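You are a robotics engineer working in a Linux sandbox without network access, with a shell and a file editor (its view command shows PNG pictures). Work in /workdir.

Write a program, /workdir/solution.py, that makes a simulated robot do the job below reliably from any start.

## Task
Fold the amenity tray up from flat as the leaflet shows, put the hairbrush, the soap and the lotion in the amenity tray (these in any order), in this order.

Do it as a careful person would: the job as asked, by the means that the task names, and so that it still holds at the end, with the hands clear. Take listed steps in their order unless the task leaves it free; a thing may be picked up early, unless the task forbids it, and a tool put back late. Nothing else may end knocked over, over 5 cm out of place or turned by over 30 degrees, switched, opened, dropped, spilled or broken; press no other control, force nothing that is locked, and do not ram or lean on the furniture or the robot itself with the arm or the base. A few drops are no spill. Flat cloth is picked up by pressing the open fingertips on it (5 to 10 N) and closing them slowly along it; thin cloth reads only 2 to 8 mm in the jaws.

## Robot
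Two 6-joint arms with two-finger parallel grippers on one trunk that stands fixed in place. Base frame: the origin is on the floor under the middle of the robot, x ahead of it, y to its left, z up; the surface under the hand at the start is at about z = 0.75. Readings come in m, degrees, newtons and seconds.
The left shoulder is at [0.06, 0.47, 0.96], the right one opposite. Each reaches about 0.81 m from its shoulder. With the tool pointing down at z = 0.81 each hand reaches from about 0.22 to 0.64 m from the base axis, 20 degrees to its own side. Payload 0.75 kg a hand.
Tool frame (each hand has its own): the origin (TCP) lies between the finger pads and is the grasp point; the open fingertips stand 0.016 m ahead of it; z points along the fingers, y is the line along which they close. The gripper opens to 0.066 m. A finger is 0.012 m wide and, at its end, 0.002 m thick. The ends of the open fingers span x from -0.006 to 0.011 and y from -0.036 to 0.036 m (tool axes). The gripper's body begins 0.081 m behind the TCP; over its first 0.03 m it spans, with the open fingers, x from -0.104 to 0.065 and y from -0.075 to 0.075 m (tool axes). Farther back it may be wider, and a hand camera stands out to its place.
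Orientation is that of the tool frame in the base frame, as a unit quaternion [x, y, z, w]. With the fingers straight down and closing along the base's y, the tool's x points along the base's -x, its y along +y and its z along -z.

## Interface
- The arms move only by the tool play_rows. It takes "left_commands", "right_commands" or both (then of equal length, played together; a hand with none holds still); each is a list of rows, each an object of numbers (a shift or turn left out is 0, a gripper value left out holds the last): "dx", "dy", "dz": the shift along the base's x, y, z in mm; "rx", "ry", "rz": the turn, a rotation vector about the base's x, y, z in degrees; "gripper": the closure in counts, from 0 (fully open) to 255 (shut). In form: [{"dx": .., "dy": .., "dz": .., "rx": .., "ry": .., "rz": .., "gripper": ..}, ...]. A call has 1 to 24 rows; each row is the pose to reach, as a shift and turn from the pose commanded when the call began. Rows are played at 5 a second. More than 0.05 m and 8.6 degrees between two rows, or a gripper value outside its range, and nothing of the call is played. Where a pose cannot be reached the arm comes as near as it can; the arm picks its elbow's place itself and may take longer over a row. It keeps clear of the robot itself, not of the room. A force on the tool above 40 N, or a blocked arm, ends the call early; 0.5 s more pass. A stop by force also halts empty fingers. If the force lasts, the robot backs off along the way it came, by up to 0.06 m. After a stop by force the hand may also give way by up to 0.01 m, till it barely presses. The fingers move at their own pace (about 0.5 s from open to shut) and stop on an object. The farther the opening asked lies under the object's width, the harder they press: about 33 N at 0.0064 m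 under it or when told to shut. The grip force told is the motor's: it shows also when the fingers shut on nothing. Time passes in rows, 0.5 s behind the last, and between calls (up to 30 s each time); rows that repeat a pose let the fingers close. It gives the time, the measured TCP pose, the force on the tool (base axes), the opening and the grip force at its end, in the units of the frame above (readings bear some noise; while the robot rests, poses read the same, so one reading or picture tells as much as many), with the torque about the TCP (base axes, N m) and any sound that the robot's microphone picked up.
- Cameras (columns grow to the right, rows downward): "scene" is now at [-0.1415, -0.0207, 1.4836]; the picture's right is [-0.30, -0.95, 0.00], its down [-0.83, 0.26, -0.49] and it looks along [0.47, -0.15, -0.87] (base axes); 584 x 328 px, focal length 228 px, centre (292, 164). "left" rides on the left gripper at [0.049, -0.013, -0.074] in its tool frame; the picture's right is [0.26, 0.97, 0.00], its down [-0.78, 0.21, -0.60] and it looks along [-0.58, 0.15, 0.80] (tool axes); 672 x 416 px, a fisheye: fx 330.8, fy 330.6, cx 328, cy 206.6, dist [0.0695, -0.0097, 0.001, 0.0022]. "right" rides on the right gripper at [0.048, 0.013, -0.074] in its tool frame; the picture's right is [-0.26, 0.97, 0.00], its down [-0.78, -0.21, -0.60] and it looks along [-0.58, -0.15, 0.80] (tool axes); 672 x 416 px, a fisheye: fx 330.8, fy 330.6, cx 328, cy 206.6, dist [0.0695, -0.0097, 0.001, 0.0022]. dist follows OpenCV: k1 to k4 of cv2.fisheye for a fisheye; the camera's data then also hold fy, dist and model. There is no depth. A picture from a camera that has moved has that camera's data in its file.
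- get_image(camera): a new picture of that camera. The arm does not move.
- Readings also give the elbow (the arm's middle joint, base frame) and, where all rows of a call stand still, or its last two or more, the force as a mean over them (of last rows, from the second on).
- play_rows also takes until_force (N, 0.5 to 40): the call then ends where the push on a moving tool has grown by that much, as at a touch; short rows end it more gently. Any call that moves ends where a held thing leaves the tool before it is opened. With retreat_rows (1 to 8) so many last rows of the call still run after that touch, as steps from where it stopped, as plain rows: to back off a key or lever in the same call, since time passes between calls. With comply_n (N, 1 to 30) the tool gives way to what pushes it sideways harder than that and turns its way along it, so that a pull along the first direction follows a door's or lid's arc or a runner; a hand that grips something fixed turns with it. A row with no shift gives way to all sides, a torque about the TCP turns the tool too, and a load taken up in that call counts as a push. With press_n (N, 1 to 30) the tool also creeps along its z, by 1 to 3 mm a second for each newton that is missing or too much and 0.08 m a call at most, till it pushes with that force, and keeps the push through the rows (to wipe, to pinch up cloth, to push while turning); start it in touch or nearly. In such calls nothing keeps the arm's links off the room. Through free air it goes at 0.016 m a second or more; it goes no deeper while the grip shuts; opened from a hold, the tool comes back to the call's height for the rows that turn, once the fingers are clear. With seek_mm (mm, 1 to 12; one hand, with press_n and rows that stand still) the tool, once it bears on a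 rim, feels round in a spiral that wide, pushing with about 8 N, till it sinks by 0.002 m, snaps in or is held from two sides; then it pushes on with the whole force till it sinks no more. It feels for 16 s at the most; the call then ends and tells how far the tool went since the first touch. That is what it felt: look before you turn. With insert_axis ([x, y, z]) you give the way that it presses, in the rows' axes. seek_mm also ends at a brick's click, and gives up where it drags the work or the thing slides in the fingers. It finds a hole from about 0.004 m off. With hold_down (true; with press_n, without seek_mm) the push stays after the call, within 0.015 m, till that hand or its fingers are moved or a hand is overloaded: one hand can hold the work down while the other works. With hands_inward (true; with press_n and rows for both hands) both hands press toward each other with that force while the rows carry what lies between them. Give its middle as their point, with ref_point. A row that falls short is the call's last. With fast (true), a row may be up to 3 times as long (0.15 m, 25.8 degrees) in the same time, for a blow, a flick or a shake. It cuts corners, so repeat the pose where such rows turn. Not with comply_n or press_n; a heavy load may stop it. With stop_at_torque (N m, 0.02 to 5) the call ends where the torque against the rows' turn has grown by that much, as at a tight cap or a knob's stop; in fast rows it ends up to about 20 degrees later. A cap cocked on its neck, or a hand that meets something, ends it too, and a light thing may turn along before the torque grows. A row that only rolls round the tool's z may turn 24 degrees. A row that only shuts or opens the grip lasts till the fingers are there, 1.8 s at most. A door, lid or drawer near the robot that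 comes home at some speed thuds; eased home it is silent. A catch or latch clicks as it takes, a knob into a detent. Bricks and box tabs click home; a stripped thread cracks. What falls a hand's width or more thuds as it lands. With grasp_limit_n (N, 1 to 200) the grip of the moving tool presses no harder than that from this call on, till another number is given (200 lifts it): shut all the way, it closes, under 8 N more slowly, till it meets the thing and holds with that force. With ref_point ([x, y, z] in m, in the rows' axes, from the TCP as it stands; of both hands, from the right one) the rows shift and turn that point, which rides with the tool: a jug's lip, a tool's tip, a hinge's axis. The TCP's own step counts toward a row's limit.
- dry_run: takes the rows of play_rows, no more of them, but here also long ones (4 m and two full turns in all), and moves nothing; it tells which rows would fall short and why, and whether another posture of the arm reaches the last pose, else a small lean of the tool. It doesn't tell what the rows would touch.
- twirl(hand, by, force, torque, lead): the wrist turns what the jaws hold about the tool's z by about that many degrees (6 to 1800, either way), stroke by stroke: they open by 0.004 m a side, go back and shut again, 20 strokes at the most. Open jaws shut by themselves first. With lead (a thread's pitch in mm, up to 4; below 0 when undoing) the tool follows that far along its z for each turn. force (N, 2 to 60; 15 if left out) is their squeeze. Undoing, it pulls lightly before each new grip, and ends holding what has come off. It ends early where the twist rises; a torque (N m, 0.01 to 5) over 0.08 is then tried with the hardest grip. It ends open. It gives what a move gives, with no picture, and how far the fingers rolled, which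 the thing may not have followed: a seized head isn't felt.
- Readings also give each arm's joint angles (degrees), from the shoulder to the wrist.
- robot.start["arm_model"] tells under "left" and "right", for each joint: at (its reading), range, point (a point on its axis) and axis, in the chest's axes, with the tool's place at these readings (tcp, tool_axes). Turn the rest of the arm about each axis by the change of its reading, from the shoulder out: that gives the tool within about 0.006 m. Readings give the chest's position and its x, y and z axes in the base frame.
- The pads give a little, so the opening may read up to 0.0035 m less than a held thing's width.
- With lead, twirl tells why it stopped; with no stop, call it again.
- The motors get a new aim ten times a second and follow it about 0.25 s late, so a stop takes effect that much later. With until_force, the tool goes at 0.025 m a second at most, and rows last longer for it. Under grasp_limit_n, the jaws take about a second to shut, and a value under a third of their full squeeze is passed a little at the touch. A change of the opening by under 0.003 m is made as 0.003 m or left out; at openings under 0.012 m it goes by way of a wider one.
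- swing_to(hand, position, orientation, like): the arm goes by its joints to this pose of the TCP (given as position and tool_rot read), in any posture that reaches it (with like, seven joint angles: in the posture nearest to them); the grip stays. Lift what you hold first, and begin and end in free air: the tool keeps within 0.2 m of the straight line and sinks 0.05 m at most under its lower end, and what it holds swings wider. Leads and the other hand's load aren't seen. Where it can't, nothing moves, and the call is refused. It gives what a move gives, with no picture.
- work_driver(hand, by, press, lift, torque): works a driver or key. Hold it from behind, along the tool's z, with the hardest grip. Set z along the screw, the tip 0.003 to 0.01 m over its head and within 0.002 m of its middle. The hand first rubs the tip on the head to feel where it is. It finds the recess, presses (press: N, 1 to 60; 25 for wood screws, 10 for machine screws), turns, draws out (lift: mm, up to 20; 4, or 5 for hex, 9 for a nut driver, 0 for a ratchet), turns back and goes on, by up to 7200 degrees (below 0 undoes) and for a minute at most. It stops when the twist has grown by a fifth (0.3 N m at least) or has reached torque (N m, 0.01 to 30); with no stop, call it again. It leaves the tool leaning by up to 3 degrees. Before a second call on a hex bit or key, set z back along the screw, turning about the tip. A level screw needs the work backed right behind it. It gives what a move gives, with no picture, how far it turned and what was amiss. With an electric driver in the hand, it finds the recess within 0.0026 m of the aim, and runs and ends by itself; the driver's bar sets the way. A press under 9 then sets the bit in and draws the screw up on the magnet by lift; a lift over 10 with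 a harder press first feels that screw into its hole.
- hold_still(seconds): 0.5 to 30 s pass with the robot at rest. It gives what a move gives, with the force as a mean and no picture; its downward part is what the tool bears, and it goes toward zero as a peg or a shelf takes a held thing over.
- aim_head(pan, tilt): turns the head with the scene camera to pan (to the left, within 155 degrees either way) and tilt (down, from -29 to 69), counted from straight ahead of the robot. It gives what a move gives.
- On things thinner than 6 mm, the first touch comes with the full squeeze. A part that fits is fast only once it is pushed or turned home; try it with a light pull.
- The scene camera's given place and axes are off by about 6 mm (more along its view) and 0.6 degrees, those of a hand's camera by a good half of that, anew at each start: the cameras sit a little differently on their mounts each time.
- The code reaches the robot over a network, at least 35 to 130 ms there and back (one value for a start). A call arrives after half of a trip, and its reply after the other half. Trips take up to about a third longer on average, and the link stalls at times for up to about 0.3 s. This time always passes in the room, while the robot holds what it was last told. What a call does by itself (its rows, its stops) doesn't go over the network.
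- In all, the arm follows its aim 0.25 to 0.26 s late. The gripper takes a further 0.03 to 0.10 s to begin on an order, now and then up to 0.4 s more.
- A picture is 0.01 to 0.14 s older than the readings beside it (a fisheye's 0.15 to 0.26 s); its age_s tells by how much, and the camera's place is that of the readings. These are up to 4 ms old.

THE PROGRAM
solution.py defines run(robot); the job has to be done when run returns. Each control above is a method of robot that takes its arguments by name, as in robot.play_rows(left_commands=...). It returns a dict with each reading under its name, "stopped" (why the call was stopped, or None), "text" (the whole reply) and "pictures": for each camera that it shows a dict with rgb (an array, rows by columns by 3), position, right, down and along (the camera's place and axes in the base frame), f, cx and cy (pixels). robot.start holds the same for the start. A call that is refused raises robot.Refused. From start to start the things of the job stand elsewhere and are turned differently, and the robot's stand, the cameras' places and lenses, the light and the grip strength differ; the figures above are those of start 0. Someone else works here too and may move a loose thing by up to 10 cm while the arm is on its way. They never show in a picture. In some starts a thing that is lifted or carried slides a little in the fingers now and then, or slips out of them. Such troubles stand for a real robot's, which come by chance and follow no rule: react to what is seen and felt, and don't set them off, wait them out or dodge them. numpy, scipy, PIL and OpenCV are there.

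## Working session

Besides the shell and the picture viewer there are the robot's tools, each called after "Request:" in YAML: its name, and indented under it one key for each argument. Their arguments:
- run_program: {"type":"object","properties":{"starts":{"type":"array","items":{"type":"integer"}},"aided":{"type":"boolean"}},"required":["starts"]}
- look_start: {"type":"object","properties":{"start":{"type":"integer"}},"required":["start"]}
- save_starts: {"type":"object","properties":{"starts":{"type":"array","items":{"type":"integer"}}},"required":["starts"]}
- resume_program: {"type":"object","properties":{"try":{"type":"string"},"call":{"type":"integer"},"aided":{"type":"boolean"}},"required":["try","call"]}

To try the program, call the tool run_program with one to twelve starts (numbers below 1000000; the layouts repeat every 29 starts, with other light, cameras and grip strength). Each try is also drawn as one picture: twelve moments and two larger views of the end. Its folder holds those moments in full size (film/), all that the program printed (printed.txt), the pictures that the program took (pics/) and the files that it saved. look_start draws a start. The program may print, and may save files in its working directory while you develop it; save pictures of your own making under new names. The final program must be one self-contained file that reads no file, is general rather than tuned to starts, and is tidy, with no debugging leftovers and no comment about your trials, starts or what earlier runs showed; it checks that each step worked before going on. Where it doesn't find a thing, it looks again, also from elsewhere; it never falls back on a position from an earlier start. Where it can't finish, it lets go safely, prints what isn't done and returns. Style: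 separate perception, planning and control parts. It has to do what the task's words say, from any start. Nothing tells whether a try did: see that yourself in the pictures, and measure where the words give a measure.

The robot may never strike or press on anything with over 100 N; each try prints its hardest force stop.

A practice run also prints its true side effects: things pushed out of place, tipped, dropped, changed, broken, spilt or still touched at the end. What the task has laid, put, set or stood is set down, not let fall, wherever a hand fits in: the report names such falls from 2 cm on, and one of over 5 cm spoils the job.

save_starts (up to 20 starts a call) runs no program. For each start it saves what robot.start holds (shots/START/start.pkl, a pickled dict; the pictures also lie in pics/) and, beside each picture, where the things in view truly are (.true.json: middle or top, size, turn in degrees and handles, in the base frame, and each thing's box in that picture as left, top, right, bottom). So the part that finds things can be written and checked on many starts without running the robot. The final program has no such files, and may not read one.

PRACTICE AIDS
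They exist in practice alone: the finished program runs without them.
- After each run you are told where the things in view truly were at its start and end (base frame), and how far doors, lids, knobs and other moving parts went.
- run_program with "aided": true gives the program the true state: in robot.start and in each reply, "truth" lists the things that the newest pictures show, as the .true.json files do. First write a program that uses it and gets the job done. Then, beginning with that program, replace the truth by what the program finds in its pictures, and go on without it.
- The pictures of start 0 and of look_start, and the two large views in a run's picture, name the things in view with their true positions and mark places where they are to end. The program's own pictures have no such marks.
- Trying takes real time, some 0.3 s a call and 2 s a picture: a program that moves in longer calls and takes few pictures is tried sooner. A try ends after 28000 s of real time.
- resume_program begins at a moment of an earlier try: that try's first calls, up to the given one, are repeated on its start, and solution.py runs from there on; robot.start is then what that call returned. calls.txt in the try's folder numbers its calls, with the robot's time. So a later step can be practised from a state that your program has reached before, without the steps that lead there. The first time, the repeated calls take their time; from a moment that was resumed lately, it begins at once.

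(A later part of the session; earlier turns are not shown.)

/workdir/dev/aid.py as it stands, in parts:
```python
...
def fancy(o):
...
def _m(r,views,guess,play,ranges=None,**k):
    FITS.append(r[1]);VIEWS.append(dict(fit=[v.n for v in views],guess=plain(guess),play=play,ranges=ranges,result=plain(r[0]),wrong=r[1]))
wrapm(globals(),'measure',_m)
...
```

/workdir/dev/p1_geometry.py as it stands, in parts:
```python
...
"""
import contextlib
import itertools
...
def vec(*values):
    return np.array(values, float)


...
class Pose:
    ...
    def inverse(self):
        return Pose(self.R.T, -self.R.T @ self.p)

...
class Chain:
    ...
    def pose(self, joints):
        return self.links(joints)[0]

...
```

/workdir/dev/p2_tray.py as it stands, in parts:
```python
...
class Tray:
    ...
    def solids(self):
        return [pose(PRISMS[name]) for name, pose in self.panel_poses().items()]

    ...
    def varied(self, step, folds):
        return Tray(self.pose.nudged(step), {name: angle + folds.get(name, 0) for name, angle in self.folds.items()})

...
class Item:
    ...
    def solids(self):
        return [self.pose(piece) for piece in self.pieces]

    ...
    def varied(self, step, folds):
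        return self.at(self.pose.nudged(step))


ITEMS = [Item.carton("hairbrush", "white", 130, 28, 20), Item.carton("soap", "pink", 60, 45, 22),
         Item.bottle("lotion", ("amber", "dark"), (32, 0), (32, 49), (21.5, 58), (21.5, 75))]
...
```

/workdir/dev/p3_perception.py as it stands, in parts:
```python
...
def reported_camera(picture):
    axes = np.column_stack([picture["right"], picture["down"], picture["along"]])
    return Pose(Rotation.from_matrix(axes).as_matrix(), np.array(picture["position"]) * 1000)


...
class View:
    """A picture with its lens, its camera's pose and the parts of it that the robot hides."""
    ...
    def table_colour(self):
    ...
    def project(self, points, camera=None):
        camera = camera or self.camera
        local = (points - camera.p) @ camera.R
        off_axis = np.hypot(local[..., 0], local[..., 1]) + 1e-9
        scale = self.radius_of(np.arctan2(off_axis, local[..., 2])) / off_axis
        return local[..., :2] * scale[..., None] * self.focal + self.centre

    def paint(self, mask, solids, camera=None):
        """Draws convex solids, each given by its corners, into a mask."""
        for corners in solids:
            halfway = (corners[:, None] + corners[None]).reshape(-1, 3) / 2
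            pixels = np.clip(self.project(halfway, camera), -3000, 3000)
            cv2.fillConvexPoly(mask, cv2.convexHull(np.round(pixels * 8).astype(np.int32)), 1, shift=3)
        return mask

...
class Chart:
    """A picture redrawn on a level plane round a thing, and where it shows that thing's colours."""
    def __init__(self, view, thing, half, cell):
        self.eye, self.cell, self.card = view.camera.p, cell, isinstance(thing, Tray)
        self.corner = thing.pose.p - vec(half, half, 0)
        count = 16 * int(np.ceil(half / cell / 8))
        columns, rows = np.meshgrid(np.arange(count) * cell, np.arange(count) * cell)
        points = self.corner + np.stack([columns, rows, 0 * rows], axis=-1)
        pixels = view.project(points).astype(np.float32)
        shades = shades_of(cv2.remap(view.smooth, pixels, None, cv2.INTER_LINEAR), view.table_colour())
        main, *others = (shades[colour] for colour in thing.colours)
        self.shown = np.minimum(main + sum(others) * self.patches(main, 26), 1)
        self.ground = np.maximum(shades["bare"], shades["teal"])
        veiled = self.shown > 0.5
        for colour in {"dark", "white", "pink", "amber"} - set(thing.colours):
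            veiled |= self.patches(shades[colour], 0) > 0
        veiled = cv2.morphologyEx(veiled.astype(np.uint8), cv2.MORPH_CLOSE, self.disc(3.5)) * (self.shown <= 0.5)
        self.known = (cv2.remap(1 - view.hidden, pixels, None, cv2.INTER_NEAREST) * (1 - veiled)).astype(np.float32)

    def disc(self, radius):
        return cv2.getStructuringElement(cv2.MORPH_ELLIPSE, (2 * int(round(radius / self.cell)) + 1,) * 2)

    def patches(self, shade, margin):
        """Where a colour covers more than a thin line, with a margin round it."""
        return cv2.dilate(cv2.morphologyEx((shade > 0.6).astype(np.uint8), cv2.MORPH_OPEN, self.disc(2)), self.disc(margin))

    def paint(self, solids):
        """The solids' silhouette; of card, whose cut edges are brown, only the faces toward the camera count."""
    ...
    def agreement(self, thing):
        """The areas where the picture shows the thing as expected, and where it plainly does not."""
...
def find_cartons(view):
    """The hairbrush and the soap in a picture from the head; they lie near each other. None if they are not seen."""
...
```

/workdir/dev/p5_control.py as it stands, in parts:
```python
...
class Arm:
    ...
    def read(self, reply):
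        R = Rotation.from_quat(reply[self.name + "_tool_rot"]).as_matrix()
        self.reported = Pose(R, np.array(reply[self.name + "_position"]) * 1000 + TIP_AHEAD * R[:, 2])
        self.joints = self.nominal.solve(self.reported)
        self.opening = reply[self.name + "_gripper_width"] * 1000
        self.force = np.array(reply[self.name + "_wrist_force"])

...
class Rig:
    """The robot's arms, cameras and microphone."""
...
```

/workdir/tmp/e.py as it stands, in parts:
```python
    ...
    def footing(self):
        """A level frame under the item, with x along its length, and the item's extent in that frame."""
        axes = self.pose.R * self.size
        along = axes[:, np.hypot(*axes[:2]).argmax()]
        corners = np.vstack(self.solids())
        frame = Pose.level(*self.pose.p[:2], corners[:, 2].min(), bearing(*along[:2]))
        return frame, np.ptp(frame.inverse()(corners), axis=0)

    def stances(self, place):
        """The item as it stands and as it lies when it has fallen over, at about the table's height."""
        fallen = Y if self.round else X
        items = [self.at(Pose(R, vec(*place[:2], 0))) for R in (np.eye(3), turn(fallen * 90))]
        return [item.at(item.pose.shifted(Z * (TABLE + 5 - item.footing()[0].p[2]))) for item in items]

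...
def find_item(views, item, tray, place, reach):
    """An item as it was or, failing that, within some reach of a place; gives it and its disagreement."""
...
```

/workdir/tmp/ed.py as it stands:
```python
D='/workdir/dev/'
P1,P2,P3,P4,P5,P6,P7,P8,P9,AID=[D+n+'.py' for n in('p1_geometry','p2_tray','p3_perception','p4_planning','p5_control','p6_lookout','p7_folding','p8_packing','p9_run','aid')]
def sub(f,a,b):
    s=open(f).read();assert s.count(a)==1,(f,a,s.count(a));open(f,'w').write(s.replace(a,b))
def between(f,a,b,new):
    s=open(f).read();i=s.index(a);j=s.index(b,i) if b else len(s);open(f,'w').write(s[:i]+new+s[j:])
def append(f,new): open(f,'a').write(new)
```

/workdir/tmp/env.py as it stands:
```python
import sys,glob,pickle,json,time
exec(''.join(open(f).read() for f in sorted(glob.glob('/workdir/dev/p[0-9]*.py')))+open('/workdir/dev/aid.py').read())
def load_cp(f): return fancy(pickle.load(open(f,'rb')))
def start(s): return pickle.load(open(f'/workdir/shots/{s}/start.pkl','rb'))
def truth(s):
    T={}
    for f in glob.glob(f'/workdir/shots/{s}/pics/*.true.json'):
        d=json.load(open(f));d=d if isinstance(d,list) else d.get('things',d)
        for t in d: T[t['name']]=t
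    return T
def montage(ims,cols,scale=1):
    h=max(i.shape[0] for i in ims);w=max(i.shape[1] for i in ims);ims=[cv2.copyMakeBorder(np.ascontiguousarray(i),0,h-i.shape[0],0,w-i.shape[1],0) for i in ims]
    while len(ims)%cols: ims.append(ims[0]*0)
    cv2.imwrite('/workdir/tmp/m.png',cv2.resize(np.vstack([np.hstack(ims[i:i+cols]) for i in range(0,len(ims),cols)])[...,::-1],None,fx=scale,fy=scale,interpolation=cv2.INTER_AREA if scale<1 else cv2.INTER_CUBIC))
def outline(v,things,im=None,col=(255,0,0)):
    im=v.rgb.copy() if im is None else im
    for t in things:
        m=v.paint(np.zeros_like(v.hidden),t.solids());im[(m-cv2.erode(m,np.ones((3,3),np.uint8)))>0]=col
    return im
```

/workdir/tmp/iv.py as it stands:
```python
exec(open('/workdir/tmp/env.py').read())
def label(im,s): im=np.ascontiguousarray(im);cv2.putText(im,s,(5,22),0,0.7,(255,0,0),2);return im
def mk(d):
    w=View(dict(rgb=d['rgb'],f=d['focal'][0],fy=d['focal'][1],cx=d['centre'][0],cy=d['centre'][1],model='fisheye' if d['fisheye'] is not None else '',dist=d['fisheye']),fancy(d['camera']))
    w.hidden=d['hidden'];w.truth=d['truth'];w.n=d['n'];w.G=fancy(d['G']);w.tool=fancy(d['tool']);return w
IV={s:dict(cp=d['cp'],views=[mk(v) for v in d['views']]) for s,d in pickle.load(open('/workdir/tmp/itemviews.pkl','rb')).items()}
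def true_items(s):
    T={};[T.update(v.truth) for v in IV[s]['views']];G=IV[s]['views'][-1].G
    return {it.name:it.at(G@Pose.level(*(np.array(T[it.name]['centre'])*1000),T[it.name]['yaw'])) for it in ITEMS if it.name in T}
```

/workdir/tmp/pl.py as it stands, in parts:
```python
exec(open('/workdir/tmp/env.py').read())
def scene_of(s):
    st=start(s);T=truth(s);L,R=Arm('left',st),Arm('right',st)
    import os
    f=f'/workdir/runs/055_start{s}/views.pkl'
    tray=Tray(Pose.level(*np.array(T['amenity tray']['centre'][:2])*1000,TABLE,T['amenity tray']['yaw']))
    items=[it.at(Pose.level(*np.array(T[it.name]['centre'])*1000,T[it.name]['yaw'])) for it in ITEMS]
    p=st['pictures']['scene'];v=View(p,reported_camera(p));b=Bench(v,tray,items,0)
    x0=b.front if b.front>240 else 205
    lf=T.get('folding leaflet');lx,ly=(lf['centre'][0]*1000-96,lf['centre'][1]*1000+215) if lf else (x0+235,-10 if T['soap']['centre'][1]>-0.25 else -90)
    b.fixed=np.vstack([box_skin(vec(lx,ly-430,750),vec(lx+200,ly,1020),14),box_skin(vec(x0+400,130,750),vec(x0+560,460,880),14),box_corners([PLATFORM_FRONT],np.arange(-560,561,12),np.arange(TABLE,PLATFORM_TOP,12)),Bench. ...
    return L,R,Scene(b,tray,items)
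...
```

```bash
cd /workdir; sed -i 's/^import contextlib/import contextlib\nimport copy/' dev/p1_geometry.py; cat > tmp/t4.py <<'E'
exec(open('/workdir/tmp/iv.py').read())
rng=np.random.default_rng(0)
def err(a,b): 
    e=b.pose.inverse()(a.pose.p);y=(a.footing()[0].yaw-b.pose.yaw+90)%180-90
    return '%5.1f %5.1f %5.1f %5.1f up%.1f'%(*e,0 if a.round else y,a.pose.R[2,2])
for s in IV:
    d=load_cp(IV[s]['cp']);sc=d['lk'].scene;T=true_items(s);V=IV[s]['views'];line=[]
    mid=np.mean([i.pose.p for i in sc.items.values()],axis=0);t0=time.time()
    g=ITEMS[2].stances(mid)[0];r,w=find_item(V[1:3],g,sc.tray,mid,150);line.append('L0 '+err(r,T['lotion'])+' %.3f %.0fs'%(w,time.time()-t0))
    for k,it in enumerate(ITEMS):
        g=T[it.name].varied(vec(*rng.normal(0,5,2),-3,0,0,0 if it.round else 5),{});r,w=find_item(V[3+2*k:5+2*k],g,sc.tray,g.pose.p,130);line.append(it.name[0]+err(r,T[it.name])[:-6]+' %.3f'%w)
    print(s,' | '.join(line))
E
python3 tmp/t4.py
```

```text
1 L0   2.0  -1.4   0.2   0.0 up1.0 0.030 1s | h  1.5  -1.8   3.2   0.1 0.000 | s  2.0  -1.3   1.3  -0.3 0.000 | l  1.8  -1.4  -0.5   0.0 0.071
2 L0  -0.6   0.4   0.7   0.0 up1.0 0.027 1s | h -0.6   0.1   2.5  -0.2 0.000 | s  0.1   0.1   1.5  -0.3 0.000 | l  0.3   0.5  -3.3   0.0 0.045
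3 L0   1.8   1.2   2.6   0.0 up1.0 0.341 2s | h -0.2   1.9   1.3   0.1 0.000 | s -0.4   2.0   0.4  -0.1 0.007 | l  0.6   1.8  -0.9   0.0 0.143
9 L0   1.0   0.4  -2.7   0.0 up1.0 0.094 2s | h  0.9   0.9   0.9   0.2 0.000 | s -0.5   0.9  -1.6   0.0 0.000 | l  0.5   0.9  -0.7   0.0 0.090
13 L0  -0.5  -0.7  -0.1   0.0 up1.0 0.020 0s | h -0.5  -1.3  -0.4   0.3 0.000 | s -1.0  -0.6  -0.5  -0.0 0.021 | l -0.5  -1.5   0.3   0.0 0.000
18 L0  -1.0   0.1  -0.7   0.0 up1.0 0.027 0s | h -0.1  -0.7   1.1   0.3 0.000 | s -1.4  -0.3   0.3   0.2 0.033 | l -1.1  -0.6   0.4   0.0 0.019
21 L0   2.0  -1.0  -3.6   0.0 up1.0 0.118 2s | h  0.8  -0.9   1.0   0.4 0.000 | s  0.2  -0.5   0.2   0.4 0.000 | l  0.7  -0.8  -0.8   0.0 0.000
25 L0   3.5  -1.0   2.6   0.0 up1.0 0.291 2s | h  1.6  -0.5   1.3  -0.3 0.000 | s  1.2  -0.2  -0.1  -0.3 0.008 | l  1.9  -0.3  -0.7   0.0 0.122
```

```bash
cd /workdir; cat > tmp/t5.py <<'E'
exec(open('/workdir/tmp/iv.py').read())
ims=[]
for s,k in ((3,1),(3,2),(25,1),(25,2),(21,1),(9,1),(1,7),(25,7)):
    v=IV[s]['views'][k];it=true_items(s)['lotion'];c=Chart(v,it,88,0.6);n=c.shown.shape[0]
    cols,rows=np.meshgrid(np.arange(n)*c.cell,np.arange(n)*c.cell);px=v.project(c.corner+np.stack([cols,rows,0*rows],-1)).astype(np.float32)
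    rgb=cv2.remap(v.rgb,px,None,cv2.INTER_LINEAR);m=c.paint(it.solids());im=np.dstack([c.shown*255,c.shown*255,(1-c.known)*160]).astype(np.uint8);im[(m-cv2.erode(m,np.ones((3,3),np.uint8)))>0]=(255,0,0)
    ims.append(label(np.vstack([rgb,im]),str(s)));print(s,v.table_colour())
montage(ims,8,0.62)
E
python3 tmp/t5.py
```

```text
3 [185.8 177.  144.6]
3 [216.9 204.4 166.6]
25 [180.8 174.9 145. ]
25 [181.6 176.4 147.8]
21 [186.3 185.5 158.9]
9 [204.7 187.3 152.5]
1 [154.2 146.5 118.4]
25 [204.  200.4 167.6]
```

View /workdir/tmp/m.png

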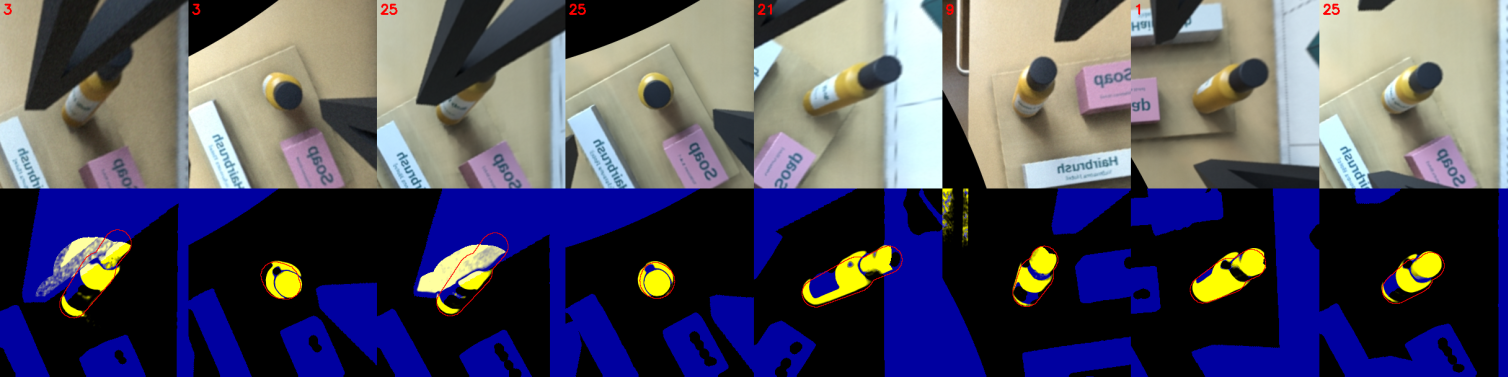

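```bash
cd /workdir; cat > tmp/e.py <<'E'
exec(open('/workdir/tmp/ed.py').read())
between(P3,"        veiled = self.shown > 0.5\n","        self.known = ",'''        veiled = self.closed(self.shown > 0.5, 0 if self.card else 18)
        for colour in {"dark", "white", "pink", "amber"} - set(thing.colours):
            veiled |= self.patches(shades[colour], 0)
        veiled = self.closed(veiled, 3.5) * (self.shown <= 0.5)
''')
sub(P3,'''    def patches(self, shade, margin):''','''    def closed(self, mask, radius):
        return cv2.morphologyEx(mask.astype(np.uint8), cv2.MORPH_CLOSE, self.disc(radius))

    def patches(self, shade, margin):''')
E
python3 tmp/e.py; python3 tmp/t4.py; cat > tmp/t6.py <<'E'
exec(open('/workdir/tmp/env.py').read())
for s in range(29):
    st=start(s);rig=Rig(type('R',(),{'start':st})());ok=[]
    import os
    T=truth(s);v=View(st['pictures']['scene'],reported_camera(st['pictures']['scene']));c=find_cartons(v)
    print(s,[round(float(np.linalg.norm(i.pose.p[:2]-np.array(T[i.name]['centre'][:2])*1000))) if i.name in T else '?' for i in c] if c else None,end='; ')
E
python3 tmp/t6.py; cat tmp/pl.py | head -30
```

```text
1 L0   2.1  -1.3   0.4   0.0 up1.0 0.000 1s | h  1.5  -1.7   3.2   0.1 0.000 | s  2.0  -1.3   1.3  -0.3 0.000 | l  1.9  -1.3  -0.5   0.0 0.000
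2 L0  -0.8   0.4   0.3   0.0 up1.0 0.021 1s | h -0.5   0.1   2.4  -0.2 0.000 | s  0.0   0.1   1.6  -0.3 0.000 | l  0.4   0.5  -3.4   0.0 0.043
3 L0   1.8   1.2   2.4   0.0 up1.0 0.055 1s | h -0.2   1.9   1.2   0.1 0.000 | s -0.4   2.0   0.5  -0.2 0.000 | l  0.7   1.8  -0.8   0.0 0.010
9 L0   1.2   0.3  -2.1   0.0 up1.0 0.000 1s | h  0.9   0.9   1.0   0.2 0.000 | s -0.5   0.9  -1.7   0.0 0.000 | l  0.6   1.0  -0.5   0.0 0.000
13 L0  -0.4  -0.6  -0.1   0.0 up1.0 0.000 1s | h -0.2  -1.4  -0.3   0.3 0.000 | s -1.0  -0.6  -0.5  -0.0 0.000 | l -0.6  -1.6   0.4   0.0 0.000
18 L0  -1.1   0.1  -0.5   0.0 up1.0 0.000 1s | h -0.1  -0.7   1.1   0.3 0.000 | s -1.4  -0.3   0.3   0.1 0.000 | l -1.1  -0.6   0.4   0.0 0.000
21 L0 -10.2 -253.2 -21.9   0.0 up0.0 0.000 2s | h  0.8  -0.8   1.0   0.4 0.000 | s  0.2  -0.6   0.3   0.4 0.000 | l  0.7  -0.8  -0.8   0.0 0.000
25 L0   3.4  -0.8   2.2   0.0 up1.0 0.000 1s | h  1.4  -0.5   1.3  -0.3 0.000 | s  1.2  -0.2  -0.0  -0.3 0.000 | l  2.1  -0.4  -0.6   0.0 0.000
exec(open('/workdir/tmp/env.py').read())
def scene_of(s):
    st=start(s);T=truth(s);L,R=Arm('left',st),Arm('right',st)
    import os
    f=f'/workdir/runs/055_start{s}/views.pkl'
    tray=Tray(Pose.level(*np.array(T['amenity tray']['centre'][:2])*1000,TABLE,T['amenity tray']['yaw']))
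    items=[it.at(Pose.level(*np.array(T[it.name]['centre'])*1000,T[it.name]['yaw'])) for it in ITEMS]
    p=st['pictures']['scene'];v=View(p,reported_camera(p));b=Bench(v,tray,items,0)
    x0=b.front if b.front>240 else 205
    lf=T.get('folding leaflet');lx,ly=(lf['centre'][0]*1000-96,lf['centre'][1]*1000+215) if lf else (x0+235,-10 if T['soap']['centre'][1]>-0.25 else -90)
    b.fixed=np.vstack([box_skin(vec(lx,ly-430,750),vec(lx+200,ly,1020),14),box_skin(vec(x0+400,130,750),vec(x0+560,460,880),14),box_corners([PLATFORM_FRONT],np.arange(-560,561,12),np.arange(TABLE,PLATFORM_TOP,12)),Bench.board_under(items)])
    return L,R,Scene(b,tray,items)
f=lambda p:'(%.0f %.0f %.0f)'%(p.p[0],p.p[1],p.yaw)
if __name__=='__main__':
  for s in map(int,sys.argv[1:]):
    L,R,sc=scene_of(s);t0=time.time();txt=f'{s} x0 {sc.bench.front:.0f} {f(sc.tray.pose)}'
    try:
        st=[wall_jaw(L.chain,sc.tray,k,sc.surroundings()) for k in SIDES]
        if not all(st):
            pr,sh=plan_drag(L.chain,sc);txt+=f' drag {sh[:2]}';sc.tray=sc.tray.at(sc.tray.pose.shifted(sh))
        else: txt+=f' st {st}'
        sc.tray=sc.tray.with_folds({('wall',k):89 for k in SIDES})
        for end in (0,1):
            if end==0 and abs(wrap(sc.tray.pose.yaw-80))>90: sc.tray=sc.tray.reversed()
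            H=holding_poses(sc.tray);g,path=plan_carry(L.chain,sc,work_poses(L.chain,R.chain,sc,H));sc.tray=sc.tray.at(path[-1]);h=plan_hold(R.chain,path[-1],H,sc.surroundings())[0].pose;hl=path[-1].inverse()@h
            txt+=f' | {f(path[-1])} n{len(path)} gx{g.pose.p[0]:.0f} H{len(H)} lean {np.degrees(np.arccos(-h.R[2,2])):.0f} at {hl.p[:2]} to {bearing(-hl.R[0,2],-hl.R[1,2]):.0f}'
            sc.tray=sc.tray.with_folds({**end_folds(1,90,90,90),('ear',1,1):90,('ear',1,-1):90}).reversed()
    except Setback as e: txt+=' FAIL '+str(e)
    print(txt,'%.0fs'%(time.time()-t0),flush=True)Traceback (most recent call last):
  File "/workdir/tmp/t6.py", line 5, in <module>
    T=truth(s);v=View(st['pictures']['scene'],reported_camera(st['pictures']['scene']));c=find_cartons(v)
                                                                                          ~~~~~~~~~~~~^^^
  File "<string>", line 905, in find_cartons
  File "<string>", line 2129, in g
  File "<string>", line 2138, in _m
AttributeError: 'View' object has no attribute 'n'
```

```bash
cd /workdir; sed -i 's/fit=\[v.n for v in views\]/fit=[getattr(v,"n",0) for v in views]/' dev/aid.py; cat > tmp/t5.py <<'E'
exec(open('/workdir/tmp/iv.py').read())
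s=21;sc=load_cp(IV[s]['cp'])['lk'].scene;V=IV[s]['views'][1:3];mid=np.mean([i.pose.p for i in sc.items.values()],axis=0)
g=ITEMS[2].stances(mid)[0];r,w=find_item(V,g,sc.tray,mid,150)
R=[fancy(f) for f in VIEWS]
for f in R: print(f['result'].pose.p,f['result'].upright,'%.3f'%f['wrong'],[Chart(v,f['result'],90,0.6).agreement(f['result']) for v in V])
montage([outline(v,[f['result'] for f in R]) for v in V],2,0.8)
E
python3 tmp/t5.py;python3 tmp/t6.py
```

```text
[442.8 -67.5 777.1] True 1.000 [array([  0. , 180.4]), array([  0. , 154.1])]
[ 497.2 -136.2  792.9] True 0.070 [array([1744.9,  115.9]), array([300.2,   0. ])]
[ 249.6 -243.9  777.8] True 1.000 [array([ 610.2, 1129. ]), array([0., 0.])]
[289.9 100.  763.3] True 0.630 [array([  0. , 271.1]), array([1792.8,  818.3])]
[ 497.3 -136.3  794.3] True 0.072 [array([1735.9,  127.4]), array([296.3,   0. ])]
[ 512.8 -142.6  774.8] False 0.258 [array([1873.4,   20.5]), array([132.5, 473.4])]
[ 280.3 -265.4  773.1] False 0.000 [array([2456.3,    0. ]), array([0., 0.])]
0 [17, 15]; 1 [11, 9]; 2 [7, 7]; 3 [10, 9]; 4 [17, 16]; 5 [13, 12]; 6 [11, 12]; 7 [10, 11]; 8 [13, 14]; 9 [24, 23]; 10 [12, 12]; 11 [5, 4]; 12 [9, 11]; 13 [14, 14]; 14 [6, 7]; 15 [4, 5]; 16 [15, 15]; 17 [3, 5]; 18 [21, 19]; 19 [10, 6]; 20 [18, 17]; 21 [2, 1]; 22 [8, 9]; 23 [13, 14]; 24 [22, 22]; 25 [9, 12]; 26 [5, 5]; 27 [7, 6]; 28 [19, 18]; 
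```

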